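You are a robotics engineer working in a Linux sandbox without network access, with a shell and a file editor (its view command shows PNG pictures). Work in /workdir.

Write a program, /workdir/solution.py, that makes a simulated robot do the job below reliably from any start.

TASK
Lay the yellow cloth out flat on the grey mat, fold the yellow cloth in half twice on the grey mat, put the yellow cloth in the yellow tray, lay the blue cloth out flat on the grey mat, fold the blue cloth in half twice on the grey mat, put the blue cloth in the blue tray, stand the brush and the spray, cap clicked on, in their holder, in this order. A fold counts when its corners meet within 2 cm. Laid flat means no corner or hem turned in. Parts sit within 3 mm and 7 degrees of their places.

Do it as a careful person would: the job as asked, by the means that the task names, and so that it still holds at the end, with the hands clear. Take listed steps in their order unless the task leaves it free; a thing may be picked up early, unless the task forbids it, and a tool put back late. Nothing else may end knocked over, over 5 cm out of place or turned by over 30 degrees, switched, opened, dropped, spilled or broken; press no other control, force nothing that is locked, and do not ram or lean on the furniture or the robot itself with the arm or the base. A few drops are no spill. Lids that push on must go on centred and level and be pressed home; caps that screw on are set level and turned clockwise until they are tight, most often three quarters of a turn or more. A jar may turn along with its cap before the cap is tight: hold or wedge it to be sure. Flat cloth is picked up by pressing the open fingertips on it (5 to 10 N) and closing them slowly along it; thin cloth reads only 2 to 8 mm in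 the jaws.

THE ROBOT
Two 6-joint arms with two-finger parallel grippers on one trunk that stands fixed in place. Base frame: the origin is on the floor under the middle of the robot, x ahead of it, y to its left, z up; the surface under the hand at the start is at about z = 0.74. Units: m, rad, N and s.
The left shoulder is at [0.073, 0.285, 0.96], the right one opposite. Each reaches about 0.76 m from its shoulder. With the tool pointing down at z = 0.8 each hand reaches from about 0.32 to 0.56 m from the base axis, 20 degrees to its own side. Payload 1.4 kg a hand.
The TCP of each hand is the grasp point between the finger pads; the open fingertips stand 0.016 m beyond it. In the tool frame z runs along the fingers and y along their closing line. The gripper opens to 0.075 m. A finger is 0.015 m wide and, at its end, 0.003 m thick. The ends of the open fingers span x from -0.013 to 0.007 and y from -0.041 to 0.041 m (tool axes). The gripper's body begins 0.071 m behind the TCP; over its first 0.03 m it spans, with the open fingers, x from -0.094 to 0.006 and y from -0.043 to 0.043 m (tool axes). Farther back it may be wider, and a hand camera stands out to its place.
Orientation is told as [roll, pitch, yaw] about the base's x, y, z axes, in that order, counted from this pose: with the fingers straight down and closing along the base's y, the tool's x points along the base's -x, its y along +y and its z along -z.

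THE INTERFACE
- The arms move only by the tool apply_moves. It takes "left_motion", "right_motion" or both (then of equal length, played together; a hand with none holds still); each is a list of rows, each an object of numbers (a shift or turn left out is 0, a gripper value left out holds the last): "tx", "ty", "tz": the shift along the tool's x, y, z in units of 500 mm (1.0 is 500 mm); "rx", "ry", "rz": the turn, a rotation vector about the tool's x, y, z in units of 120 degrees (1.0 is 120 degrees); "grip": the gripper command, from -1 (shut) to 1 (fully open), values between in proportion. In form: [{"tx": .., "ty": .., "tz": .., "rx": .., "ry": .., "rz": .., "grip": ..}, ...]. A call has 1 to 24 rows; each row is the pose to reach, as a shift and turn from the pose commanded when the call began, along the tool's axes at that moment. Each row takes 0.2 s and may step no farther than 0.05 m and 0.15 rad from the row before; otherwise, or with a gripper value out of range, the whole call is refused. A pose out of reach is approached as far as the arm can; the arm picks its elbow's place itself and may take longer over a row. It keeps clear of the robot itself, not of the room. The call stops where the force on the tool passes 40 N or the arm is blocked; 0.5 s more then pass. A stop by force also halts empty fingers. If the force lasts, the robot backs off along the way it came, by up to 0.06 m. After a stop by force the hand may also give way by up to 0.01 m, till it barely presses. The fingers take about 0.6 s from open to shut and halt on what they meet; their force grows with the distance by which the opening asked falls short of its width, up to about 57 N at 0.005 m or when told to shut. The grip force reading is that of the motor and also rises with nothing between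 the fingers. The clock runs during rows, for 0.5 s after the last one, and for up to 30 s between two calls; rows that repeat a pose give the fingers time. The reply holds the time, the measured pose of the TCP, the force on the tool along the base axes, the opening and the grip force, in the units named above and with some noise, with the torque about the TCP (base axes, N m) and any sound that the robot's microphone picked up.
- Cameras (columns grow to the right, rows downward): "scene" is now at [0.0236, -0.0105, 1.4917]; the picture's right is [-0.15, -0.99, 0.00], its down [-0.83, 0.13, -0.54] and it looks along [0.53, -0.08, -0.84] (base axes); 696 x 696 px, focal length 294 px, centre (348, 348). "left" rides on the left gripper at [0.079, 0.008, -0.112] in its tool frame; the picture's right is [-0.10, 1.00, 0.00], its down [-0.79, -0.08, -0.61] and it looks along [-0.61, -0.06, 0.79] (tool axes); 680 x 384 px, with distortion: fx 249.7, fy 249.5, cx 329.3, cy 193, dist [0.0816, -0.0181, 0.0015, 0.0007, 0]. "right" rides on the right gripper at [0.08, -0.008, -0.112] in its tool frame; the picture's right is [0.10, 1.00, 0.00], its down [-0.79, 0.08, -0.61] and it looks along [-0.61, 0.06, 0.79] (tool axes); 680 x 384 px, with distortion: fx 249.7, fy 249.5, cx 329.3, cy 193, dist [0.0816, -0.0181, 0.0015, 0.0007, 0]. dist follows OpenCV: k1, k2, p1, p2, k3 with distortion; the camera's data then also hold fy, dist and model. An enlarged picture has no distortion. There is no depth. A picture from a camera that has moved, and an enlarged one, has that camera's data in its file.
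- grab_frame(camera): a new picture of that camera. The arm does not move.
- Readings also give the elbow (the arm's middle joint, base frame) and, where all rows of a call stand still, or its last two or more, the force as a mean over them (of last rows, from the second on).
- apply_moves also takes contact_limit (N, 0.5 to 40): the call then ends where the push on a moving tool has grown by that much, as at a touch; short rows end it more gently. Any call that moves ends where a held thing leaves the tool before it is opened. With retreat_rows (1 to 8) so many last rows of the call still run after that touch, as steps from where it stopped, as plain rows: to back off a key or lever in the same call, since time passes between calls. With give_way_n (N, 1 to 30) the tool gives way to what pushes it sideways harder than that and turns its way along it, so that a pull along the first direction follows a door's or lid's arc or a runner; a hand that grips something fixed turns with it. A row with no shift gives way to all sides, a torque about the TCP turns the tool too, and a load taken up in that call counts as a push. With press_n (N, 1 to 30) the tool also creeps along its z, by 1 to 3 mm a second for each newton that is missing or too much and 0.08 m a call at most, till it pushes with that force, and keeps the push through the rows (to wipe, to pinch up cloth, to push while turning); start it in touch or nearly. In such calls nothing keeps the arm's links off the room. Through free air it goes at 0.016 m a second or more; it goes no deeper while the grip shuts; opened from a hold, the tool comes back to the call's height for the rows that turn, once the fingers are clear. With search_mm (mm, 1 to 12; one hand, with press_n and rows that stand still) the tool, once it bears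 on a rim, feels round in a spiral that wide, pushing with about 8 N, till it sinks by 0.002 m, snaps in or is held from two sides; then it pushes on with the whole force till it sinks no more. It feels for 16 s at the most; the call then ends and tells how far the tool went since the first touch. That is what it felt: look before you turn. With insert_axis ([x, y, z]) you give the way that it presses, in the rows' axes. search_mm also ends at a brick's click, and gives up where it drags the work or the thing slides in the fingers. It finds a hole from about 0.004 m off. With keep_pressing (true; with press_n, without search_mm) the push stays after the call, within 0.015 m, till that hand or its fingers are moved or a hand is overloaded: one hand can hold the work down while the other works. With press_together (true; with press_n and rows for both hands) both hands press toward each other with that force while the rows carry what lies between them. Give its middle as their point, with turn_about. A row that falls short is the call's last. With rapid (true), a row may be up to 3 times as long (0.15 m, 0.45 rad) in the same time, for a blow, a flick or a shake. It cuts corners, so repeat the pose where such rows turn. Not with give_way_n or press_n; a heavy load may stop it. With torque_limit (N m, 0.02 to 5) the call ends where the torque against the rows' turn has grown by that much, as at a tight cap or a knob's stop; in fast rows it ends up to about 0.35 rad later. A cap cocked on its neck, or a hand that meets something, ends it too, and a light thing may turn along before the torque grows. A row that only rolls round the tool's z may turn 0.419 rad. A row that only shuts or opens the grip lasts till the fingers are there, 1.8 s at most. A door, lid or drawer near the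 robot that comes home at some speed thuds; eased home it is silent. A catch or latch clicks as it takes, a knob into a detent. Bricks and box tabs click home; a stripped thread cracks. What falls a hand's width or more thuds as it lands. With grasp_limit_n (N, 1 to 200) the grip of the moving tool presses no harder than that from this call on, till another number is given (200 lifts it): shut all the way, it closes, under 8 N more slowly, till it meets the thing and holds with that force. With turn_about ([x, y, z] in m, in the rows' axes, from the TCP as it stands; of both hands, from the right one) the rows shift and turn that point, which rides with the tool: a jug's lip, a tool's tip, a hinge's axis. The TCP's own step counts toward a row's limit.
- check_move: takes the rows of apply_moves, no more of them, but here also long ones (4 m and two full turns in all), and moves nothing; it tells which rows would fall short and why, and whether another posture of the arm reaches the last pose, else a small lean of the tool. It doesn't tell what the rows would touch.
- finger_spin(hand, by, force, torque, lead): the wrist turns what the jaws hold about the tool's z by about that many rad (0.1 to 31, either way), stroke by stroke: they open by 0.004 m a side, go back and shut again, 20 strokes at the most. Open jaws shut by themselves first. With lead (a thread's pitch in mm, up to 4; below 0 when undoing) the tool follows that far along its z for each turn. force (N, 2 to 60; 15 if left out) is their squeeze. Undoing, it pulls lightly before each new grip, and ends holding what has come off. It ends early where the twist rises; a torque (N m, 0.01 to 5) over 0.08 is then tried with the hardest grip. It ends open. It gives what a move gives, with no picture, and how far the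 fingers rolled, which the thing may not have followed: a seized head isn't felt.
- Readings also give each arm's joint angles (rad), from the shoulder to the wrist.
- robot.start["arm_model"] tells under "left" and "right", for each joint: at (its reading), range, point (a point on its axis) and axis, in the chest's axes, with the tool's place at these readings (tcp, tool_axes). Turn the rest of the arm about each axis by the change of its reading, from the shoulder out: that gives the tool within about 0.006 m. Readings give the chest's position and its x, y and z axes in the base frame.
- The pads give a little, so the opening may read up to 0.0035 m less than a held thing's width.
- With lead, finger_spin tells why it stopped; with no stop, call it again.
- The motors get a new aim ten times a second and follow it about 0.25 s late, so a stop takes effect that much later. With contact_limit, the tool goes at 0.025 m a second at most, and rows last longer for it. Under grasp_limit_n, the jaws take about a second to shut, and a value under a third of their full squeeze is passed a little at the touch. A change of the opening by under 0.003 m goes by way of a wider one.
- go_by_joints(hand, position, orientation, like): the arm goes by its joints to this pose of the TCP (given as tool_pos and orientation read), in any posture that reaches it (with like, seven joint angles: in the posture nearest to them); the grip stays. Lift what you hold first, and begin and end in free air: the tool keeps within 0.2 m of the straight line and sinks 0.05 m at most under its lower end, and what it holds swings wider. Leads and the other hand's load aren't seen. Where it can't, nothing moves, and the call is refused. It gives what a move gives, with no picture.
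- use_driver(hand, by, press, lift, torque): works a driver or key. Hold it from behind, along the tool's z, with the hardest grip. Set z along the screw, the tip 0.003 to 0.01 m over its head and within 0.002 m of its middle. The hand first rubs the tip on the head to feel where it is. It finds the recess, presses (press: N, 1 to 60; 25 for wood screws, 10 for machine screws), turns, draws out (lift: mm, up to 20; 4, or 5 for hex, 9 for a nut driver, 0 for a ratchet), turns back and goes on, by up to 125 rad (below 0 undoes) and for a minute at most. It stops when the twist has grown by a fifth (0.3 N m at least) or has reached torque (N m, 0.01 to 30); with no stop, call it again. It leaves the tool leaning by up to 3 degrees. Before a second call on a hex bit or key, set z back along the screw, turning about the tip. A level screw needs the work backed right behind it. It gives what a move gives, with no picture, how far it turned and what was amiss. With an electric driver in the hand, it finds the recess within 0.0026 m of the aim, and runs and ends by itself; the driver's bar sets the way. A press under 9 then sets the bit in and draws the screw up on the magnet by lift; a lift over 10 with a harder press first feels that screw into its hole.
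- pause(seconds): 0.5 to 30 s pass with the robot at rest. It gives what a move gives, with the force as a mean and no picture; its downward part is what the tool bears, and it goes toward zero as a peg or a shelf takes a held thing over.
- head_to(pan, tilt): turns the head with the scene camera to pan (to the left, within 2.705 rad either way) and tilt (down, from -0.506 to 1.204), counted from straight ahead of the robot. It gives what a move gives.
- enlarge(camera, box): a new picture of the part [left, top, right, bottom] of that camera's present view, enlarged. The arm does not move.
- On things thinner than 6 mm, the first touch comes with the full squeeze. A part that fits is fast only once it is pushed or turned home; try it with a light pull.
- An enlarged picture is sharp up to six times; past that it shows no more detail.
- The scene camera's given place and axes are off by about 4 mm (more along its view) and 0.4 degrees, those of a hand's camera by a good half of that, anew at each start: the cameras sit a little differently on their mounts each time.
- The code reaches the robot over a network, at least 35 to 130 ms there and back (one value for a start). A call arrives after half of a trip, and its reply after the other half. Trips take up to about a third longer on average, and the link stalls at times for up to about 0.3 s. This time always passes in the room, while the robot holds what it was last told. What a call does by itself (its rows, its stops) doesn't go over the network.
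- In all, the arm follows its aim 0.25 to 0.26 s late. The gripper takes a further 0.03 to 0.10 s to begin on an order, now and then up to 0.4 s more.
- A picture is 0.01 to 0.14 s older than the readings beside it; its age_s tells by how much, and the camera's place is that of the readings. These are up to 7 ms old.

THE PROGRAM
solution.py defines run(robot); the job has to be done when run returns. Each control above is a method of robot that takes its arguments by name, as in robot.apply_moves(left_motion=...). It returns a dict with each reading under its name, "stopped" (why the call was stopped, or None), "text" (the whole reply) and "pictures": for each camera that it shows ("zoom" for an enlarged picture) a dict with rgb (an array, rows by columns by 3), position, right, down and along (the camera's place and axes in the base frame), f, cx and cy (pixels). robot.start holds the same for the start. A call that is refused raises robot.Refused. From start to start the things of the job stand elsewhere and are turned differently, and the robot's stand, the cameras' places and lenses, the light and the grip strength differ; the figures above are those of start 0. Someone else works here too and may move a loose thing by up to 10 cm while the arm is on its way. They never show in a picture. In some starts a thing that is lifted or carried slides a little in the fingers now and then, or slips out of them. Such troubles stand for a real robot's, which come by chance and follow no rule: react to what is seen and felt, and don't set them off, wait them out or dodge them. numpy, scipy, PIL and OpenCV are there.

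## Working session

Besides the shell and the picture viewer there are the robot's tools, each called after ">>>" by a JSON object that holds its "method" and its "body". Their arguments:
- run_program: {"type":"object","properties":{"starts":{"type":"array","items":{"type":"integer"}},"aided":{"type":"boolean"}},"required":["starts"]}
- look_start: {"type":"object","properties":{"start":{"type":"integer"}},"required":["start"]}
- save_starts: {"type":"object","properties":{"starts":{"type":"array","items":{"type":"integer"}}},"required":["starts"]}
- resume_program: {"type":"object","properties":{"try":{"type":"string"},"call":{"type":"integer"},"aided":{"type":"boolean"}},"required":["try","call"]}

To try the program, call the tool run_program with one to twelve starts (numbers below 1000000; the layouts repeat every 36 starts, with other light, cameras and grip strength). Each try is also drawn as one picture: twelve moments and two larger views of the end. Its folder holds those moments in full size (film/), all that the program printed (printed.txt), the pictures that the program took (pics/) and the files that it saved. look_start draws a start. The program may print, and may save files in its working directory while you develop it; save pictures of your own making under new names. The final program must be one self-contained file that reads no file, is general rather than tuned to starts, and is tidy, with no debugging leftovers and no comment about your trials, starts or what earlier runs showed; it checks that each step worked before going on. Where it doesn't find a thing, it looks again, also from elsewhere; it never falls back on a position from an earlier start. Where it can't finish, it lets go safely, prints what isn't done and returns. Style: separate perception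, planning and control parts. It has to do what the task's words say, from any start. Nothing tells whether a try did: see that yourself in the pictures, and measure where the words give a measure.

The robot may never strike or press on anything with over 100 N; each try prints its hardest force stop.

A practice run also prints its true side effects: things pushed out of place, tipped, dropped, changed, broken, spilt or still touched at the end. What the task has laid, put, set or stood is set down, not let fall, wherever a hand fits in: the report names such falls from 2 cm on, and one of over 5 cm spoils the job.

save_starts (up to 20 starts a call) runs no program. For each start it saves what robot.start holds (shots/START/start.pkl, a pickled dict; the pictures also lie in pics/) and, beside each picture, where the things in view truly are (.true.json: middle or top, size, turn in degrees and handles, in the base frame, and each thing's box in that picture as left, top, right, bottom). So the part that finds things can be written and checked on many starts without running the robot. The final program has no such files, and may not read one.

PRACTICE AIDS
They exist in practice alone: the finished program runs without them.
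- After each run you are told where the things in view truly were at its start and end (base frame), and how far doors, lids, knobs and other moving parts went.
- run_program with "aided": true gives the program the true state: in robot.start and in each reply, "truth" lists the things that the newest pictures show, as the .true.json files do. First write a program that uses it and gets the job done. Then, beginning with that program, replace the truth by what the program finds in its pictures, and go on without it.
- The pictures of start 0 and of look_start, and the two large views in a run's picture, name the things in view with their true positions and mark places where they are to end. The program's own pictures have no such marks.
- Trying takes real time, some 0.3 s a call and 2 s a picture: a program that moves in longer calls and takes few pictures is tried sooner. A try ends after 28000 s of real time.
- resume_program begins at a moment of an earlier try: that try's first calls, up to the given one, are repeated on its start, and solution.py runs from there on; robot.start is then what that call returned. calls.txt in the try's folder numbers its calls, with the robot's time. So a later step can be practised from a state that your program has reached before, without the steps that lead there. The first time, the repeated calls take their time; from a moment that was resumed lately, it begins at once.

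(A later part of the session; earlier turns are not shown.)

```bash
cd /workdir && cat src/30_cloth.py src/90_job.py
```

```text
# ----------------------------------------------------------------------------
# Perception: trays and cloths
# ----------------------------------------------------------------------------

COLOURS = {"yellow": (24, 122), "blue": (106, 95)}  # hue, least saturation
TRAY_HALF, TRAY_RIM, TRAY_FLOOR = 0.088, 0.02, 0.004
CLOTH_SIDE, CLOTH_HEIGHT = 0.25, 0.002
SPREAD_AREA = 0.044
BULGE = 0.004  # by which a well-folded cloth looks larger than it is
SCATTER = 0.018  # the most by which the corners of a fold may lie apart
SHARP = 0.25  # the least squareness of a free corner


def colour_mask(view, colour):
    hue, least = COLOURS[colour]
    hsv = cv2.cvtColor(cv2.GaussianBlur(view.rgb, (0, 0), 0.7), cv2.COLOR_RGB2HSV).astype(np.float32)
    return ((abs(wrap(hsv[..., 0] - hue, 180)) < 11) & (hsv[..., 1] > least) & (hsv[..., 2] > 25)).astype(np.uint8)


def hull_mask(view, points):
    hull = cv2.convexHull(np.round(view.project(points) * 8).astype(np.int32))
    return cv2.fillConvexPoly(np.zeros(view.rgb.shape[:2], np.uint8), hull, 1, shift=3)


def tray_box(tray, margin=0.0):
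    return [at(place, height) for place in tray.place(SQUARE * (TRAY_HALF + margin)) for height in (0.0, TRAY_RIM)]


def find_tray(view, colour):
    """The square of this colour that has a tray's size, or None."""
    mask = colour_mask(view, colour).astype(np.float32)
    grid = Grid(view.on_level(np.array(mask.shape[::-1]) / 2), 0.45, 0.003)
    top = view.sample(mask, grid.points(TRAY_RIM / 2))
    size, best = int(2 * TRAY_HALF / grid.step), (0.0, None)
    for yaw in np.radians(np.arange(-45, 45, 5)):
        turn = cv2.getRotationMatrix2D(tuple((np.array(top.shape) - 1) / 2), -np.degrees(yaw), 1.0)
        upright = cv2.warpAffine(top, turn, top.shape)
        inside, near, far = (cv2.blur(upright, (n, n)) * n * n for n in (size - 2, size + 4, size + 10))
        score = 3 * inside / (size - 2) ** 2 - 2 - (far - near) / (12 * size + 84)
        row, column = np.unravel_index(score.argmax(), score.shape)
        pixel = cv2.invertAffineTransform(turn) @ [column, row, 1]
        best = max(best, (score.max(), Square(grid.place(pixel), yaw)), key=lambda pair: pair[0])
    return refine_tray(view, mask, best[1]) if best[0] > 0.35 else None


def tray_is_at(view, colour, tray):
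    return colour_mask(view, colour)[hull_mask(view, tray_box(tray, -0.003)) > 0].mean() > 0.95


def refine_tray(view, mask, tray):
    """Fit the tray's silhouette to the mask's border."""
    inner = cv2.distanceTransform(mask.astype(np.uint8), cv2.DIST_L2, 5)
    distance = cv2.distanceTransform(1 - mask.astype(np.uint8), cv2.DIST_L2, 5) - inner
    shares = np.linspace(0.12, 0.88, 15)[:, None]

    def gaps(x):
        square, points = Square(x[:2], x[2]), []
        corners = square.place(SQUARE * TRAY_HALF)
        for a, b in zip(corners, np.roll(corners, -1, 0)):
            faces_camera = left_of(b - a) @ (view.pose.p[:2] - a) < 0
            points += [at(place, 0.002 if faces_camera else TRAY_RIM) for place in a + shares * (b - a)]
        return ndimage.map_coordinates(distance, view.project(points).T[::-1], order=1, mode="nearest")

    x = least_squares(gaps, [*tray.middle, tray.yaw], loss="cauchy", f_scale=2.0, x_scale=[0.01, 0.01, 0.1]).x
    return Square(x[:2], x[2])


def resampled(loop, step=0.001):
    closed = np.vstack([loop, loop[:1]])
    length = np.r_[0, np.cumsum(np.linalg.norm(np.diff(closed, axis=0), axis=1))]
    marks = np.arange(0, length[-1], step)
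    return np.stack([np.interp(marks, length, closed[:, k]) for k in (0, 1)], 1)


def signed_area(loop):
    return 0.5 * float(np.sum(loop[:, 0] * np.roll(loop[:, 1], -1) - loop[:, 1] * np.roll(loop[:, 0], -1)))


@dataclass
class Corner:
    """A sharp turn of a cloth's outline, which runs counterclockwise."""
    place: np.ndarray
    index: int
    edges: np.ndarray  # directions of the outline's two arms: the one before, the one after
    angle: float
    square: float  # near 1 for a sharp right angle
    quality: float  # near 1 if it also lies flat and single

    @property
    def inward(self):
        return unit(self.edges.sum(0))


@dataclass
class Hem:
    """A stretch of the outline that may be a hem between two corners."""
    ends: np.ndarray
    ways: np.ndarray  # its direction from each end
    length: float
    score: float  # above 0 for a likely one


class Cloth:
    """A cloth as one picture shows it, laid onto the table's plane."""

    def __init__(self, view, mask, hidden, height):
        self.view, self.mask, self.height = view, mask, height
        contour = max(cv2.findContours(mask, cv2.RETR_EXTERNAL, cv2.CHAIN_APPROX_NONE)[0], key=len)[:, 0]
        contour = ndimage.gaussian_filter1d(contour.astype(float), 1.0, axis=0, mode="wrap")
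        outline = resampled(view.on_level(contour, height)[:, :2])
        self.outline = outline if signed_area(outline) > 0 else outline[::-1]
        self.area = signed_area(self.outline)
        self.grid = Grid((outline.min(0) + outline.max(0)) / 2, np.ptp(outline, axis=0) / 2 + 0.02, 0.001)
        self.filled = cv2.fillPoly(np.zeros(self.grid.shape, np.uint8),
                                   [np.round(self.grid.pixel(outline)).astype(np.int32)], 1)
        self.depth = cv2.distanceTransform(self.filled, cv2.DIST_L2, 5) * self.grid.step
        self.middle = self.grid.place(np.argwhere(self.filled).mean(0)[::-1])
        self.top = view.sample(view.rgb, self.grid.points(height))
        self.creases = self._creases()
        pixels = np.round(view.project([at(place, height) for place in self.outline])).astype(int)
        pixels = np.clip(pixels, 0, np.array(mask.shape[::-1]) - 1)
        self.cut = cv2.dilate(hidden, np.ones((9, 9), np.uint8))[pixels[:, 1], pixels[:, 0]] > 0
        self.corners = self._corners()

    def _creases(self):
        """The steepness of the shading within the outline, in shares of the brightness per millimetre."""
        inside = (self.depth > 0.0025).astype(np.float32)
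        light = np.log(self.top.max(-1).astype(np.float32) + 5)
        smooth = cv2.GaussianBlur(light * inside, (0, 0), 1.5) / (cv2.GaussianBlur(inside, (0, 0), 1.5) + 1e-6)
        return np.hypot(*np.gradient(smooth)) * inside

    def stretch(self, index, first, last):
        return self.outline[np.arange(index + first, index + last, np.sign(last - first)) % len(self.outline)]

    def _angles(self, span):
        before, after = (np.roll(self.outline, k, 0) - self.outline for k in (span, -span))
        return (np.arctan2(*before.T[::-1]) - np.arctan2(*after.T[::-1])) % (2 * np.pi)

    def _corners(self):
        sharp, wide = self._angles(9), self._angles(30)
        turn = sharp + self._angles(18)
        peaks = (turn == ndimage.minimum_filter1d(turn, 21, mode="wrap")) & (np.minimum(sharp, wide + 0.2) < 2.5)
        corners = []
        for index in np.nonzero(peaks & ~ndimage.maximum_filter1d(self.cut, 21, mode="wrap"))[0]:
            arms = [self.stretch(index, 3 * way, 22 * way) for way in (-1, 1)]
            edges = np.array([unit(arm[-7:].mean(0) - arm[:7].mean(0)) for arm in arms])
            angle = (heading(edges[0]) - heading(edges[1])) % (2 * np.pi)
            place = self.outline[index]
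            if 0.5 < angle < 2.4:
                normals = np.array([left_of(edge) for edge in edges])
                meeting = np.linalg.solve(normals, [n @ arm.mean(0) for n, arm in zip(normals, arms)])
                place = meeting if norm(meeting - place) < 0.005 else place
            shape = np.array([(sharp[index] - 1.68) / 0.3, (angle - np.pi / 2) / 0.25, (wide[index] - np.pi / 2) / 0.35])
            near = (np.linalg.norm(self.grid.points()[..., :2] - place, axis=-1) < 0.04) & (self.depth > 0.003)
            creased = np.percentile(self.creases[near], 92) if near.any() else 1.0
            square = float(np.exp(-shape @ shape / 4))
            corners.append(Corner(place, int(index), edges, angle, square, square / (1 + (creased / 0.03) ** 2)))
        return corners

    def hems(self):
        """Stretches between two corners, scored by how long, straight and smooth they are."""
        hems = []
        for a, b in itertools.permutations([corner for corner in self.corners if corner.angle < 2.6], 2):
            count, chord, line = (b.index - a.index) % len(self.outline), norm(b.place - a.place), unit(b.place - a.place)
            if not 0.12 < chord < CLOTH_SIDE + 0.018 or not 100 < count < 330:
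                continue
            points = self.stretch(a.index, 0, count)
            insets = (points - a.place) @ left_of(line)
            band = points[count // 8:-count // 8:2, None] + np.outer([0.004, 0.008, 0.014, 0.022], left_of(line))
            rough = np.minimum(self.grid.look_up(self.creases, band), 0.05).mean()
            length = min(CLOTH_SIDE, chord + 0.6 * (count / 1000 - chord) * (insets.min() > -0.015))
            ends = sum(0.6 * c.square + 0.3 * c.quality - 0.5 * max(0.0, c.angle - 1.9) for c in (a, b))
            score = 8 * (length - CLOTH_SIDE) + 25 * insets.min() - 6 * insets.max() - 50 * rough + ends
            ways = np.array([unit(points[55] - points[8]), unit(points[-55] - points[-8])])
            hems.append(Hem(np.array([a.place, b.place]), ways, length, float(score)))
        return hems

    def within(self, place, distance):
        """The middle of what lies of the cloth at this distance from a place on its outline."""
        places = self.grid.place(np.argwhere(self.filled)[:, ::-1])
        return places[np.argsort(abs(np.linalg.norm(places - place, axis=1) - distance))[:150]].mean(0)

    def pleat_share(self, start, end):
        """How far along this side of the cloth, as a share, its shading is the roughest."""
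        shares, inward = np.linspace(0.08, 0.92, 40), left_of(unit(end - start))
        inward = inward * np.sign(inward @ (self.middle - start))
        places = start + shares[:, None, None] * (end - start) + np.array([0.02, 0.04, 0.06, 0.08])[:, None] * inward
        weights = self.grid.look_up(self.creases, places).mean(1) ** 2 + 1e-9
        return float(weights @ shares / weights.sum())

    def halfway(self, start, end):
        """The middle of a side, counting the length that a ripple takes up."""
        hidden = max(0.0, CLOTH_SIDE + 0.004 - norm(end - start))
        return (start + end) / 2 + unit(end - start) * hidden / 2 * np.clip((self.pleat_share(start, end) - 0.5) / 0.15, -1, 1)

    def tip(self, place):
        """The sharp, free corner at this place, or None."""
        tips = [corner for corner in self.corners if norm(corner.place - place) < 0.016 and corner.square > SHARP]
        return max(tips, key=lambda corner: corner.square, default=None)


class Quad:
    """Four straight hems fitted to a cloth's outline, counterclockwise."""

    def __init__(self, cloth):
        outline = cloth.outline
        corners = cv2.boxPoints(cv2.minAreaRect(outline.astype(np.float32))).astype(float)
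        corners = corners if signed_area(corners) > 0 else corners[::-1]
        for _ in range(3):
            shares, insets = self._measure(corners, outline)
            lines = []
            for k, start in enumerate(corners):
                mine = (abs(insets).argmin(0) == k) & (abs(shares[k] - 0.5) < 0.4)
                points = outline[mine] if mine.sum() > 10 else np.array([start, corners[(k + 1) % 4]])
                line = cv2.fitLine((1000 * points).astype(np.float32), cv2.DIST_HUBER, 0, 0.01, 0.01).ravel()
                lines.append([*left_of(line[:2]), left_of(line[:2]) @ line[2:] / 1000])
            pairs = np.stack([np.roll(lines, 1, 0), lines], 1)
            if abs(np.linalg.det(pairs[..., :2])).min() < 0.5:
                break
            corners = np.linalg.solve(pairs[..., :2], pairs[..., 2:])[..., 0]
        shares, insets = self._measure(corners, outline)
        self.corners, self.middle = corners, corners.mean(0)
        self.lengths = np.linalg.norm(np.roll(corners, -1, 0) - corners, axis=1)
        self.midpoints = (np.roll(corners, -1, 0) + corners) / 2
        self.corner_gaps = np.maximum(np.linalg.norm(outline[:, None] - corners, axis=-1).min(0), 0.0)
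        self.hem_gaps = np.array([np.max(abs(insets[k]), initial=0.0,
                                         where=(abs(insets).argmin(0) == k) & (abs(shares[k] - 0.5) < 0.4))
                                  for k in range(4)])

    @staticmethod
    def _measure(corners, points):
        """For each hem and point: how far along the hem it lies, as a share, and how far inside."""
        hems = np.roll(corners, -1, 0) - corners
        offsets = points - corners[:, None]
        lengths = np.linalg.norm(hems, axis=1, keepdims=True) + 1e-9
        return ((offsets * hems[:, None]).sum(-1) / lengths ** 2,
                (offsets * (hems[:, ::-1] * [-1, 1])[:, None]).sum(-1) / lengths)

    def inward(self, k):
        return unit(unit(self.corners[k - 1] - self.corners[k]) + unit(self.corners[(k + 1) % 4] - self.corners[k]))

    def hem(self, k, cloth):
        """This side as a hem, between the cloth's nearest points to its corners."""
        corners = np.roll(self.corners, -k, 0)[:2]
        way = unit(corners[1] - corners[0])
        ends = cloth.outline[np.linalg.norm(cloth.outline[:, None] - corners, axis=-1).argmin(0)]
        flaw = self.corner_gaps[k] + self.corner_gaps[(k + 1) % 4] + self.hem_gaps[k]
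        return Hem(ends, np.array([way, -way]), min(CLOTH_SIDE, self.lengths[k]), -12 * flaw + 8 * min(0.0, self.lengths[k] - CLOTH_SIDE))

    def facing(self, way):
        """The number of the hem that lies farthest this way."""
        return int(np.argmax([left_of(unit(self.corners[k] - self.corners[(k + 1) % 4])) @ way for k in range(4)]))


def is_spread(cloth, quad):
    """Whether the cloth lies single and four-sided, though it may be pleated or have a tip turned in."""
    return cloth.area > SPREAD_AREA and quad.hem_gaps.max() < 0.022 and 0.17 < quad.lengths.min() and quad.lengths.max() < 0.29


def has_full_size(cloth, quad):
    """Whether its hems are straight and of their whole length, whatever the tips are like."""
    ends = np.array([cloth.tip(corner).place if cloth.tip(corner) else corner for corner in quad.corners])
    sides = np.linalg.norm(ends - np.roll(ends, 1, 0), axis=1) - CLOTH_SIDE
    return sides.min() > -0.011 and sides.max() < 0.014 and cloth.area > 0.0605 and quad.hem_gaps.max() < 0.009


def is_halved(quad, spine):
    """Whether the outline is so near to half the cloth's, with its fold this way, that the corners meet in pairs."""
    sides = np.roll(quad.lengths, -quad.facing(spine)) - [CLOTH_SIDE, CLOTH_SIDE / 2] * 2
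    scatter = np.hypot(2 * (sides[1::2].max() - BULGE / 2), max(0.0, sides[2] - 2 * BULGE))
    return sides.min() > -0.012 and scatter < SCATTER and quad.corner_gaps.max() < 0.013 and quad.hem_gaps.max() < 0.009


def is_quartered(quad, spine, crease):
    """Whether the outline is so near to a quarter of the cloth's, with its folds these ways, that all corners meet."""
    hems, tails = quad.lengths[[quad.facing(-spine), quad.facing(-crease)]] - CLOTH_SIDE / 2 - BULGE
    scatter = np.hypot(2 * max(0.0, hems), max(0.0, tails))
    return (0.113 < quad.lengths.min() and quad.lengths.max() < 0.15 and scatter < SCATTER and quad.hem_gaps.max() < 0.011
            and quad.corner_gaps.max() < 0.02 and quad.corner_gaps[np.argmin(quad.corners @ (spine + crease))] < 0.012)


def is_stowed(cloth, tray):
    """Whether the cloth lies within the tray, neither bunched up nor come apart."""
    hull = cv2.convexHull(cloth.outline.astype(np.float32))
    return (abs(tray.offset(cloth.outline)).max() < TRAY_HALF + 0.03 and 0.012 < cv2.contourArea(hull) < 0.022
            and cv2.minEnclosingCircle(hull)[1] < 0.11)


def contact(cloth, tray):
    """The middle of where the cloth lies against the tray's rim or over it; None if it does not."""
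    touching = abs(tray.offset(cloth.outline)).max(1) < TRAY_HALF + 0.012
    return cloth.outline[touching].mean(0) if touching.sum() > 8 else None


def overhang(mat, places):
    """How far these places reach beyond the mat."""
    return float(abs(mat.offset(places)).max() - MAT_HALF)


def find_cloth(view, colour, tray=None):
    """The largest patch of this colour outside its tray, or None."""
    hidden = np.zeros(view.rgb.shape[:2], np.uint8)
    hidden[[0, -1]] = hidden[:, [0, -1]] = 1
    if tray is not None:
        hidden |= hull_mask(view, tray_box(tray, 0.004))
    mask = cv2.morphologyEx(colour_mask(view, colour) & (1 - hidden), cv2.MORPH_OPEN, np.ones((2, 2), np.uint8))
    return largest_patch(view, np.maximum(mask, np.roll(mask, -1, (0, 1))) & colour_mask(view, colour) & (1 - hidden), hidden, CLOTH_HEIGHT)


def find_stowed_cloth(empty, view, colour):
    """The cloth in its tray, which is paler than the tray in a like picture of it empty; or None."""
    before, now = (np.ptp(np.log(cv2.GaussianBlur(picture.rgb, (0, 0), 1.5) + 8.0), axis=-1) for picture in (empty, view))
    mask = colour_mask(view, colour) & ((before - now > 0.025) | (colour_mask(empty, colour) == 0))
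    for operation, size in ((cv2.MORPH_OPEN, 3), (cv2.MORPH_CLOSE, 9), (cv2.MORPH_OPEN, 7)):
        mask = cv2.morphologyEx(mask, operation, np.ones((size, size), np.uint8))
    return largest_patch(view, mask, np.zeros_like(mask), 2 * TRAY_FLOOR)


def largest_patch(view, mask, hidden, height):
    count, labels, stats, _ = cv2.connectedComponentsWithStats(mask)
    if count < 2 or stats[1:, cv2.CC_STAT_AREA].max() < 600:
        return None
    return Cloth(view, (labels == 1 + stats[1:, cv2.CC_STAT_AREA].argmax()).astype(np.uint8), hidden, height)


def has_moved(before, now, colour):
    """Whether the later of two like pictures shows this colour where the earlier one does not."""
    new = colour_mask(now, colour) > cv2.dilate(colour_mask(before, colour), np.ones((7, 7), np.uint8))
    return cv2.morphologyEx(new.astype(np.uint8), cv2.MORPH_OPEN, np.ones((3, 3), np.uint8)).sum() > 200

# ----------------------------------------------------------------------------
# The whole job
# ----------------------------------------------------------------------------

STEPS = ("lay flat, fold twice and stow the yellow cloth", "lay flat, fold twice and stow the blue cloth",
         "stand the brush in the holder", "click the cap on the spray", "stand the spray in the holder")


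def do_steps(motion, cameras, room):
    """Work through the steps, yielding after each."""
    items = ItemJob(motion, cameras, room)
    cloths = [ClothJob(motion, cameras, room, colour, side) for colour, side in (("yellow", 1), ("blue", -1))]
    for cloth in cloths:
        cloth.find_tray()
    for cloth in cloths:
        items.look()
        yield cloth.do()
    yield items.stand_in_holder(BRUSH)
    yield items.put_cap_on()
    for kind in (SPRAY, BRUSH):
        items.stand_in_holder(kind)
    yield items.put_cap_on()


def run(robot):
    motion = Motion(robot)
    cameras, room, done = Cameras(motion), None, 0
    try:
        room = Room(motion.arms, set_up(motion, cameras))
        for _ in do_steps(motion, cameras, room):
            print("Done:", STEPS[done])
            done += 1
    except (Failed, robot.Refused) as reason:
        if room:
            Hands(motion, cameras, room).stand_down()
        print(f"Stopped: {reason}.\nNot done:", "; ".join(STEPS[done:]))
```

```bash
cd /workdir && cat src/40_plan.py; cat dev/dbg.py dev/e27.py dev/e24.py
```

```text
# ----------------------------------------------------------------------------
# Planning: the room, and hand poses in it
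# ----------------------------------------------------------------------------

JOINT_MARGINS = (0.12, 0.04)  # the usual one, and the least
ARM_GAP, ROOM_GAP = 0.02, 0.012
AIR_GAP = 0.032  # between hands that carry the cloth
MOST_LEAN, MOST_ROLL = 0.7, 0.62
PINCH_OPENING, NARROW_OPENING = 0.05, 0.042


class Room:
    """Both arms and what they must keep clear of."""

    PLATE = np.array([0.203, 0.447, 0.008])  # the plate under the arms: front edge, half width, half thickness
    PLATE_HEIGHT, ARM_FOOT = 0.88, 0.07
    LEFT_LIMIT = 0.475  # of the work space, from the mat's middle

    def __init__(self, arms, mat):
        self.arms, self.mat = arms, mat
        self.things, self.trays = {}, {}
        self.joint_margin = JOINT_MARGINS[0]

    def plan(self, planner, *arguments):
        """What a planner finds in this room, if need be with the joints close to their ends."""
        for self.joint_margin in JOINT_MARGINS:
            plan = planner(self, *arguments)
            if plan:
                break
        self.joint_margin = JOINT_MARGINS[0]
        return plan

    def gap(self, hand, pose, opening=PINCH_OPENING, ignore=()):
        """The least room between this arm and anything but the other arm."""
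        arm = self.arms[hand]
        balls = arm.balls(pose, opening)
        x, y, z, radius = balls.T
        beyond = np.maximum(np.c_[x, abs(y), abs(z - self.PLATE_HEIGHT)] - self.PLATE, 0)
        foot = np.hypot(np.hypot(x - arm.base[0], y - arm.base[1]), np.maximum(z - 1.0, 0)) - self.ARM_FOOT
        gaps = [(np.linalg.norm(beyond, axis=1) - radius).min(), (foot - radius).min(),
                (self.mat.middle[1] + self.LEFT_LIMIT - y - radius).min(),
                (z - radius - TABLE)[len(FINGER_BALLS):].min()]
        low = balls[z - radius < TABLE + 0.12]
        return min(gaps + [clearance(low, thing) for name, thing in self.things.items() if name not in ignore and len(low)])

    def allows(self, hand, *poses, least=ROOM_GAP, **options):
        return all(self.arms[hand].margin(pose) > self.joint_margin and self.gap(hand, pose, **options) > least
                   for pose in poses)

    def arm_balls(self, hand, pose, opening=PINCH_OPENING):
        """The arm where it truly is, and where the robot takes it to be."""
        arm = self.arms[hand]
        both = np.array([arm.balls(pose, opening), arm.balls(arm.reading_for(pose), opening)])
        both[:, len(FINGER_BALLS) + len(HAND_BALLS):, 3] += 0.007
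        return both

    def apart(self, poses, least=ARM_GAP):
        return len(poses) < 2 or min(map(clearance, *(self.arm_balls(hand, poses[hand]) for hand in HANDS))) > least

    def swing_is_free(self, starts, ends):
        """Whether the arms can turn their joints evenly from these poses to those."""
        joints = {hand: np.linspace(self.arms[hand].joints(starts[hand]), self.arms[hand].joints(ends[hand]), 14)
                  for hand in ends}
        for k in range(12, 0, -1):
            poses = {hand: self.arms[hand].chain(joints[hand][k])[0] for hand in ends}
            if not self.apart(poses, 0.01) or any(self.gap(hand, pose) < 0.006 for hand, pose in poses.items()):
                return False
        return True

    def way_in(self, poses):
        """Poses to pass between the parking places and these, or None."""
        parked = {hand: parking_pose(hand) for hand in poses}
        if self.swing_is_free(parked, poses):
            return []
        for rise, aside, ahead in itertools.product((0.07, 0.14, 0.2), (0.0, 0.05), (0.0, 0.05)):
            via = {hand: self.raised(hand, pose, [ahead, SIDE[hand] * aside, rise]) for hand, pose in poses.items()}
            if all(via.values()) and self.swing_is_free(via, poses) and self.swing_is_free(parked, via):
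                return [via]
        return None

    def raised(self, hand, pose, shift, **options):
        """The fingertips shifted so, with the hand tilted outward as far as the arm needs; or None."""
        outward = unit(pose.p[:2] - self.arms[hand].base[:2])
        poses = (tip_pose(pose.tip + shift, tilted(tilt * outward) @ pose.R) for tilt in np.arange(0, 0.9, 0.05))
        return next((pose for pose in poses if self.allows(hand, pose, **options)), None)


def rim_balls(tray):
    return np.array([[*at(place, TRAY_RIM - 0.002), -0.003] for place in resampled(tray.place(SQUARE * TRAY_HALF), 0.012)])


def column_balls(place, radius, height):
    return np.array([[*at(place, z), radius] for z in np.arange(height - radius / 2, 0, -radius)])


def parking_pose(hand):
    return Pose(np.array([0.33, 0.29 if hand == "left" else -0.34, 1.14]), tool_axes(0.0, 0.75))


def tilted(tilt):
    """The turn that makes downward fingers point toward tilt, by the angle that is its length."""
    return rot(np.r_[-left_of(tilt), 0.0])


@dataclass
class Pinch:
    """Where and how a hand sets its open fingertips on the table."""
    place: np.ndarray
    yaw: float
    lean: float
    opening: float = PINCH_OPENING
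    anchor: float = 0.0  # 1 or -1: the finger on that side of the tool's y stays put as the jaws close
    roll: float = 0.0  # lifts the finger on the tool's +y side

    def pose(self, height=0.0, width=None):
        """The hand's pose, so high above the table, when the jaws have closed to this width."""
        width = self.opening if width is None else width
        place = self.place + (self.opening - width) / 2 * self.drift
        axes = rot(np.r_[self.roll * along(self.yaw), 0.0]) @ tool_axes(self.yaw, self.lean)
        return tip_pose(at(place, height + 0.005 * abs(np.sin(self.lean)) + width / 2 * abs(np.sin(self.roll))), axes)

    @property
    def drift(self):
        """The way that the hand goes as the jaws close."""
        return self.anchor * left_of(along(self.yaw))


@dataclass
class Hold:
    """Where a hand holds cloth in the air; tilt is the level direction of its fingers, times the angle."""
    point: np.ndarray
    yaw: float
    tilt: np.ndarray

    def pose(self):
        return tip_pose(self.point, tilted(self.tilt) @ tool_axes(self.yaw))


def azimuth(room, hand, place):
    return heading(place[:2] - room.arms[hand].base[:2])


def own_turn(room, hand, place, yaw):
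    """The same direction, counted within half a turn of the arm's own."""
    return azimuth(room, hand, place) + wrap(yaw - azimuth(room, hand, place))


def reachable_hold(room, hand, point, yaw, tilt=(0.0, 0.0)):
    """The hold nearest to the wished one that the arm can take, or None."""
    bearing = azimuth(room, hand, point)
    yaw = float(np.clip(yaw, bearing - 1.8, bearing + 1.8))
    for more in sorted(np.arange(-0.6, 1.3, 0.1), key=abs):
        hold = Hold(point, yaw, np.asarray(tilt) + more * along(bearing))
        if room.allows(hand, hold.pose()):
            return hold
    return None


def pair_of_holds(room, points, yaws, tilts):
    """Holds for both hands near the wished tilts, but leaning apart as far as it takes; or None."""
    line = unit(points["left"][:2] - points["right"][:2])
    spreads = [spread * line for spread in np.arange(0.0, 0.9, 0.15)] + [np.array([0.0, spread]) for spread in (0.2, 0.4, 0.6)]
    for spread, outward in sorted(itertools.product(spreads, (0.0, 0.3, 0.6)), key=lambda pair: norm(np.r_[pair])):
        holds = {}
        for hand in HANDS:
            tilt = tilts[hand] - SIDE[hand] * spread + outward * along(azimuth(room, hand, points[hand]))
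            tilt = (tilt @ line) * line + np.clip(tilt @ left_of(line), -MOST_ROLL, MOST_ROLL) * left_of(line)
            holds[hand] = reachable_hold(room, hand, points[hand], yaws[hand], tilt)
        if all(holds.values()) and room.apart({hand: hold.pose() for hand, hold in holds.items()}, AIR_GAP):
            return holds
        if not all(holds.values()) and not spread.any():
            break
    return None


def leaning_pinches(room, hand, places, yaw, **options):
    """For each lean at which the hand can set its fingertips down at all these places, those pinches; best first."""
    leans = sorted(np.arange(-0.4, MOST_LEAN + 0.01, 0.1), key=lambda lean: abs(lean - 0.12))
    rows = ([Pinch(place, own_turn(room, hand, places[0], yaw), lean, **options) for place in places] for lean in leans)
    return [row for row in rows if room.allows(hand, *(pinch.pose() for pinch in row), row[-1].pose(0.04))]


def pinch_place(cloth, target, yaw, opening=PINCH_OPENING, inset=0.002):
    """The place nearest to the target at which both fingertips stand on the cloth, or None."""
    places = Grid(target, 0.05, 0.002).points()[..., :2].reshape(-1, 2)
    feet = turned(SQUARE * [0.005, opening / 2 + 0.002], yaw)
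    places = places[cloth.grid.look_up(cloth.depth, places[:, None] + feet).min(1) >= inset]
    return places[np.linalg.norm(places - target, axis=1).argmin()] if len(places) else None


def pinch_options(room, hand, cloth, target, yaws, yaw_cost, opening=PINCH_OPENING):
    """The pinches near a point of the cloth that the hand can take, each with its cost, the cheapest first."""
    options = []
    for yaw in yaws:
        place = pinch_place(cloth, target, yaw, opening)
        for pinch, in [] if place is None else leaning_pinches(room, hand, [place], yaw, opening=opening):
            options.append((yaw_cost(pinch.yaw) + 2 * (pinch.lean - 0.1) ** 2 + 20 * norm(place - target), pinch))
    return sorted(options, key=lambda option: option[0])


def pair_of_pinches(room, options, most=40):
    """The cheapest pair among both hands' options that the arms can get to, and its cost; or None."""
    balls = {hand: [room.arm_balls(hand, pinch.pose(), pinch.opening) for _, pinch in options[hand][:most]] for hand in HANDS}
    pairs = sorted(itertools.product(*(range(len(balls[hand])) for hand in HANDS)),
                   key=lambda pair: options["left"][pair[0]][0] + options["right"][pair[1]][0])
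    apart = ((left, right) for left, right in pairs
             if all(clearance(*both) > ARM_GAP for both in zip(balls["left"][left], balls["right"][right])))
    for left, right in itertools.islice(apart, 6):
        chosen = {"left": options["left"][left], "right": options["right"][right]}
        if room.way_in({hand: pinch.pose(0.04) for hand, (_, pinch) in chosen.items()}) is not None:
            return sum(cost for cost, _ in chosen.values()), {hand: pinch for hand, (_, pinch) in chosen.items()}
    return None



import pickle as _pk, time as _time, os as _os
np.set_printoptions(precision=4, suppress=True, linewidth=200)
_T0 = _time.time()
def DBG(*a):
    with open('log.txt', 'a') as f: print(*a, file=f)
_N = [0]
def SAVE(name, obj):
    _N[0] += 1
    if isinstance(obj, np.ndarray):
        cv2.imwrite(f'd{_N[0]:03d}_{name}.jpg', obj[..., ::-1] if obj.ndim == 3 else obj, [1, 92])
    else:
        d = {k: ((v.p, v.R) if isinstance(v, Pose) else v) for k, v in obj.__dict__.items()}
        _pk.dump(d, open(f'd{_N[0]:03d}_{name}.pk', 'wb'))
def LOAD(f):
    v = View.__new__(View); d = _pk.load(open(f, 'rb'))
    v.__dict__.update({k: (Pose(*x) if isinstance(x, tuple) else x) for k, x in d.items()}); return v
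_call = Motion.call
_CALLS = [0]
def _logged(self, name, **k):
    t0 = self.reply['time_s']; r = _call(self, name, **k); _CALLS[0] += 1
    n = len(k.get('left_motion', k.get('right_motion', [])))
    with open('texts.txt', 'a') as f: print(f'#{_CALLS[0]} {name} rows={n} dt={r.get("time_s", t0) - t0:.1f}', ' | '.join(l for l in r['text'].split('\n') if not any(w in l for w in ('elbow', 'chest', 'torque:', 'head pan', 'orientation'))) if name == 'apply_moves' else '', file=f)
    cut = r.get('stopped') or next((key + ' ' + str(r[key]) for key in r if 'out of reach' in key), None)
    extra = [l for l in r['text'].split('\n') if ('sound' in l or 'leant' in l or 'heard' in l)]
    if cut or extra: DBG('   !', _CALLS[0], name, cut, extra)
    if 'truth' in r: self.truth = {**getattr(self, 'truth', {}), **{t['name']: t for t in r['truth']}}
    return r
Motion.call = _logged
def NOW(m): return f"[#{_CALLS[0]} t={m.reply['time_s']} real={_time.time()-_T0:.0f}]"
def DRAW(cloth, marks=(), scale=2):
    im = cv2.resize(cloth.top, None, fx=scale, fy=scale, interpolation=cv2.INTER_CUBIC)
    P = lambda p: tuple(int(v) for v in np.round((cloth.grid.pixel(p) + 0.5) * scale - 0.5))
    for c in cloth.corners:
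        col = (255, 0, 0) if c.quality > 0.3 else (255, 255, 255)
        cv2.circle(im, P(c.place), 4, col, 1)
        cv2.putText(im, f'{c.quality:.2f}', P(c.place + 0.012 * c.inward), 0, 0.5, col, 1)
    for p in marks: cv2.drawMarker(im, P(p), (255, 0, 255), 1, 12, 2)
    cv2.putText(im, f'A={cloth.area*1e4:.0f}', (2, im.shape[0] - 5), 0, 0.6, (0, 255, 0), 1)
    n = max(im.shape[:2] + (330 * scale,)); out = np.zeros((n, n, 3), np.uint8); out[:im.shape[0], :im.shape[1]] = im
    return out
def STATE(m, hs=('right',)):
    def tipz(h): p = m.pose(h); return round(((p.tip[2] - TABLE) - 0.005 * abs(p.R[2, 0])) * 1e3, 1)
    return ' | '.join(f"{h[0]} {m.pose(h).tip[:2].round(3)} z={tipz(h)} tilt={np.degrees(m.pose(h).R[2,1]):.1f} w={m.width(h)*1e3:.1f} g={m.reply[h+'_gripper_force']:.0f} F={m.force(h).round(0)}" for h in hs) + f" t={m.reply['time_s']} #{_CALLS[0]}"
_NAMES = {'brush': 'dust brush', 'spray': 'screen spray', 'cap': 'spray cap'}
def TRUTH(hand, b):
    T = getattr(hand.motion, 'truth', {}); t = T.get(_NAMES[b.kind.name])
    if not t or 'grey mat' not in T: return (b.foot - [0, 0, TABLE]).round(4).tolist()
    c = np.array(t['centre']) + np.r_[hand.room.mat.middle - T['grey mat']['top'][:2], 0]
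    return f"err{((b.foot + b.axis * t['size'][2] / 2 - c) * 1e3).round(1).tolist()} tilt{t.get('tilt')}"
def SIGHT(hand, view, body, seen, tag='sight'):
    im = view.rgb.copy()
    for b, col in ((body, (0, 255, 0)), (seen, (255, 0, 255))):
        for p in view.project(silhouette(b.kind, b.foot, b.axis, view.pose.p)) if b else (): cv2.circle(im, tuple(np.round(np.clip(p, -9, 999)).astype(int).tolist()), 2, col, -1)
    SAVE(f'{tag}_{body.kind.name}', im); SAVE(f'{tag}_{body.kind.name}', view)
    DBG(' ', tag, body.kind.name, 'expected', TRUTH(hand, body), 'seen', seen and (((seen.foot - body.foot) * 1e3).round(1).tolist(), TRUTH(hand, seen), round(float(likeness(view, item_mask(view, body.kind.colour), body.kind, seen.foot, seen.axis)), 2)))

PHOTOS = {'keep': (), 'air': False}
def SNAP(hands, hs, label):
    if label not in PHOTOS['keep']: return
    ims = []
    for h in hs:
        im = cv2.resize(hands.cameras.enlarged(h, [235, 75, 435, 188]).rgb, (400, 226), interpolation=cv2.INTER_AREA); im = np.clip(im.astype(np.float32) ** 0.8 * 3.3, 0, 255).astype(np.uint8)
        cv2.putText(im, f'{h[0]} {label} w={hands.motion.width(h)*1e3:.1f}', (3, 216), 0, 0.55, (255, 0, 255), 2); ims.append(im)
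    SAVE('snap_' + label, np.vstack(ims))
def AIR(hands):
    if PHOTOS['air']: SAVE('air', hands.cameras.scene([hands.motion.pose(h).tip[:2] for h in HANDS], 0.05, 0.10).rgb)
def SEEN(job, name):
    cl, q = job.cloth, job.quad
    if cl is None: DBG('SEEN', name, None); return
    SAVE(name, cl.view); SAVE(name, DRAW(cl, q.corners))
    tips = [round(max((c.square for c in cl.corners if norm(c.place - k) < 0.016), default=0.0), 1) for k in q.corners]
    DBG('SEEN', job.colour, name, f'd{_N[0]:03d} A={cl.area*1e4:.0f} len', (q.lengths * 1e3).round().astype(int).tolist(), 'cgap', (q.corner_gaps * 1e3).round().astype(int).tolist(), 'hgap', int(q.hem_gaps.max() * 1e3), 'tips', tips, 'over', round(overhang(job.room.mat, cl.outline) * 1e3), NOW(job.hands.motion))
def RESUMED(robot):
    """Motion, cameras and room at a resumed moment, with the start's calibration cached."""
    no = int(_os.getcwd().split('start')[-1].split('_')[0]); m = Motion(robot); c = Cameras(m); f = f'/workdir/cal/{no}.pk'
    if m.reply['time_s'] > 1:
        for h in HANDS: m.adrift[h] = True; m.resume_command(h)
    if _os.path.exists(f) and m.reply['time_s'] > 1:
        d = _pk.load(open(f, 'rb')); c.head = d['head']; c.correction = Pose(*d['corr']); mat = Square(*d['mat'])
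        for h in HANDS: m.arms[h].errors = d[h]
        m.move({h: [parking_pose(h)] for h in HANDS})
        m.call('head_to', pan=c.head[0], tilt=c.head[1]); c.whole('scene')
    else:
        mat = set_up(m, c); d = dict(head=c.head, corr=(c.correction.p, c.correction.R), mat=(mat.middle, mat.yaw), **{h: m.arms[h].errors for h in HANDS})
        _pk.dump(d, open('cal.pk', 'wb'))
    DBG(_os.getcwd(), mat, NOW(m))
    return m, c, Room(m.arms, mat)
def FILM(hands, label, hs=HANDS, box=(170, 0, 510, 192)):
    ims = []
    for h in hs:
        im = cv2.resize(hands.cameras.enlarged(h, box).rgb, (510, 288), interpolation=cv2.INTER_AREA); im = np.clip(im.astype(np.float32) ** 0.8 * 3.3, 0, 255).astype(np.uint8)[::-1, ::-1].copy()
        cv2.putText(im, f'{h[0]} {label} z={(hands.motion.pose(h).tip[2]-TABLE)*1e3:.0f} w={hands.motion.width(h)*1e3:.1f}', (3, 280), 0, 0.6, (255, 0, 255), 2); ims.append(im)
    SAVE('film_' + label, np.vstack(ims))
def ZOOM(H, h, label, box=(215, 60, 455, 196), size=(420, 238)):
    im = cv2.resize(H.cameras.enlarged(h, box).rgb, size, interpolation=cv2.INTER_AREA); im = np.clip(im.astype(np.float32) ** 0.8 * 3.3, 0, 255).astype(np.uint8)[::-1, ::-1].copy()
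    cv2.putText(im, f'{h[0]} {label} z={(H.motion.pose(h).tip[2]-TABLE)*1e3:.0f} w={H.motion.width(h)*1e3:.1f}', (3, size[1] - 8), 0, 0.55, (255, 0, 255), 2); return im
def SHEET(name, ims, cols=4):
    ims = ims + [ims[0] * 0] * (-len(ims) % cols); SAVE(name, np.vstack([np.hstack(ims[k:k + cols]) for k in range(0, len(ims), cols)]))
def AFTER_DOWN(hand, held, find_place):
    if not PHOTOS.get('after'): return
    h = hand.look_at_held(held); T = getattr(hand.motion, 'truth', {})
    if held.kind is CAP and 'spray cap' in T and 'screen spray' in T: DBG('   TRUE cap-spray', ((np.array(T['spray cap']['centre']) - T['screen spray']['centre']) * 1e3).round(1), T['spray cap'].get('tilt'), T['screen spray'].get('tilt'))

def ARCH(H, h):
    v = H.cameras.enlarged(h, (170, 20, 510, 212)); SAVE('arch', v); SAVE('arch', v.rgb[::-1, ::-1].copy()); DBG(' arch', STATE(H.motion, HANDS))
LIMIT = 700
ORDER = {27: 'items yellow blue', 18: 'items blue yellow', 11: 'items blue yellow', 28: 'items yellow blue', 31: 'items blue yellow', 5: 'blue yellow items', 35: 'blue yellow items', 13: 'blue yellow items'}
def CORNER(job, p, inward, label):
    H = job.hands; h = 'right' if job.side < 0 or label == 'open' else 'left'
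    for hh, turn in itertools.product((h, 'left' if h == 'right' else 'right'), (0, -0.5, 0.5, -1.0, 1.0)):
        yaw = heading(inward) + turn
        hold = reachable_hold(job.room, hh, at(p + 0.02 * inward, 0.075), yaw, 0.35 * along(yaw))
        if hold and job.room.way_in({hh: hold.pose()}) is not None and H.approach({hh: hold.pose()}, {hh: 0.075}):
            SAVE('corner', ZOOM(H, hh, label, (130, 0, 550, 237), (760, 430))); H.park([hh]); break
def DEV_HOOK(job):
    t = job.hands.motion.reply['time_s']
    if t > LIMIT - 60 * (job.state == LOOSE): raise Failed('time')
def run(robot):
    try:
        no = int(_os.getcwd().split('start')[-1].split('_')[0]); order = ORDER.get(no % 36, 'yellow blue items')
        m, c, room = RESUMED(robot); DBG(order); PHOTOS['after'] = True
        jobs = {cc: ClothJob(m, c, room, cc, s) for cc, s in (('yellow', 1), ('blue', -1))}
        for j in jobs.values(): j.find_tray()
        items = ItemJob(m, c, room); items.ATTEMPTS = 4
        for what in order.split():
            try:
                if m.reply['time_s'] > LIMIT - 130: break
                if what == 'items':
                    for step in (lambda: items.stand_in_holder(BRUSH), items.put_cap_on, lambda: items.stand_in_holder(SPRAY)):
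                        try: step(); DBG('STEP OK', NOW(m))
                        except Failed as e: DBG('FAILED', e)
                else:
                    j = jobs[what]; items.look(); j.do(); DBG('DONE', what, NOW(m))
                    way = unit(max((turned(cc, j.tray.yaw) for cc in SQUARE), key=lambda w: w @ (j.tray.middle - room.mat.place([-0.1, 0]))))
                    CORNER(j, j.tray.middle - 0.075 * way, way, 'stowed')
            except Failed as e: DBG('FAILED', e)
            except Exception:
                import traceback; DBG(traceback.format_exc()); Hands(m, c, room).stand_down()
    except Exception:
        import traceback; DBG(traceback.format_exc())
LIMIT = 520
LANES = {5: ('blue items', None, 0.042), 35: ('blue items', None, 0.056), 18: ('items yellow blue', None, 0.042), 21: ('items yellow blue', None, 0.056),
         32: ('items blue yellow', None, 0.042), 16: ('items yellow blue', None, 0.056), 11: ('items blue yellow', None, 0.056), 28: ('items yellow blue', None, 0.042),
         2: ('items yellow', 'brush', 0.056), 13: ('items yellow', 'spray', 0.042), 27: ('items yellow', 'cap', 0.042), 31: ('items yellow', 'brush', 0.056)}
_LIM = [LIMIT]
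def DEV_HOOK(job):
    t = job.hands.motion.reply['time_s']; L = _LIM[0]
    if job.state == LOOSE and t > L - 110 and job.cloth.area > 0.058 and job.last[:4] != 'fold': job.state = FLAT; DBG('FORCED flat')
    if t > L - 40 * (job.state == LOOSE): raise Failed('time')
    PHOTOS['keep'] = {LOOSE: (), FLAT: (), HALVED: ('closed', 'down'), QUARTERED: ()}[job.state]
def KNOCK(job, kind):
    body, = job.find(kind); H = job.hand
    plan = plan_transfer(job.room, body, Seat(body.foot.copy(), 0.0, 0.03)); held = H.take(body, plan)
    if held:
        p = H.pose(); H.move(p.moved(0.015 * UP), Pose(p.p + [-0.02, 0, 0.015], p.R @ rot([0, 0.75, 0])), speed=0.1); H.motion.grip({ITEM_HAND: 0.06}); H.motion.call('pause', seconds=1.0)
    H.park([ITEM_HAND], 0.07); DBG('KNOCKED', kind.name, NOW(H.motion))
def run(robot):
    global DOUBLE_OPENING
    try:
        no = int(_os.getcwd().split('start')[-1].split('_')[0]); order, knock, DOUBLE_OPENING = LANES[no]
        m, c, room = RESUMED(robot); DBG(LANES[no]); PHOTOS['after'] = True
        jobs = {cc: ClothJob(m, c, room, cc, s) for cc, s in (('yellow', 1), ('blue', -1))}
        for j in jobs.values(): j.find_tray()
        items = ItemJob(m, c, room); items.ATTEMPTS = 3
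        for what in order.split():
            _LIM[0] = LIMIT - 150 * (what != 'items' and order.endswith('items'))
            try:
                if what == 'items':
                    if knock: KNOCK(items, {k.name: k for k in (BRUSH, SPRAY, CAP)}[knock])
                    for step in (lambda: items.stand_in_holder(BRUSH), items.put_cap_on, lambda: items.stand_in_holder(SPRAY)):
                        try: step(); DBG('STEP OK', NOW(m))
                        except Failed as e: DBG('FAILED', e)
                elif m.reply['time_s'] < LIMIT - 130:
                    items.look(); jobs[what].do(); DBG('DONE', what, NOW(m))
            except Failed as e: DBG('FAILED', e)
            except Exception:
                import traceback; DBG(traceback.format_exc()); Hands(m, c, room).stand_down()
    except Exception:
        import traceback; DBG(traceback.format_exc())
```

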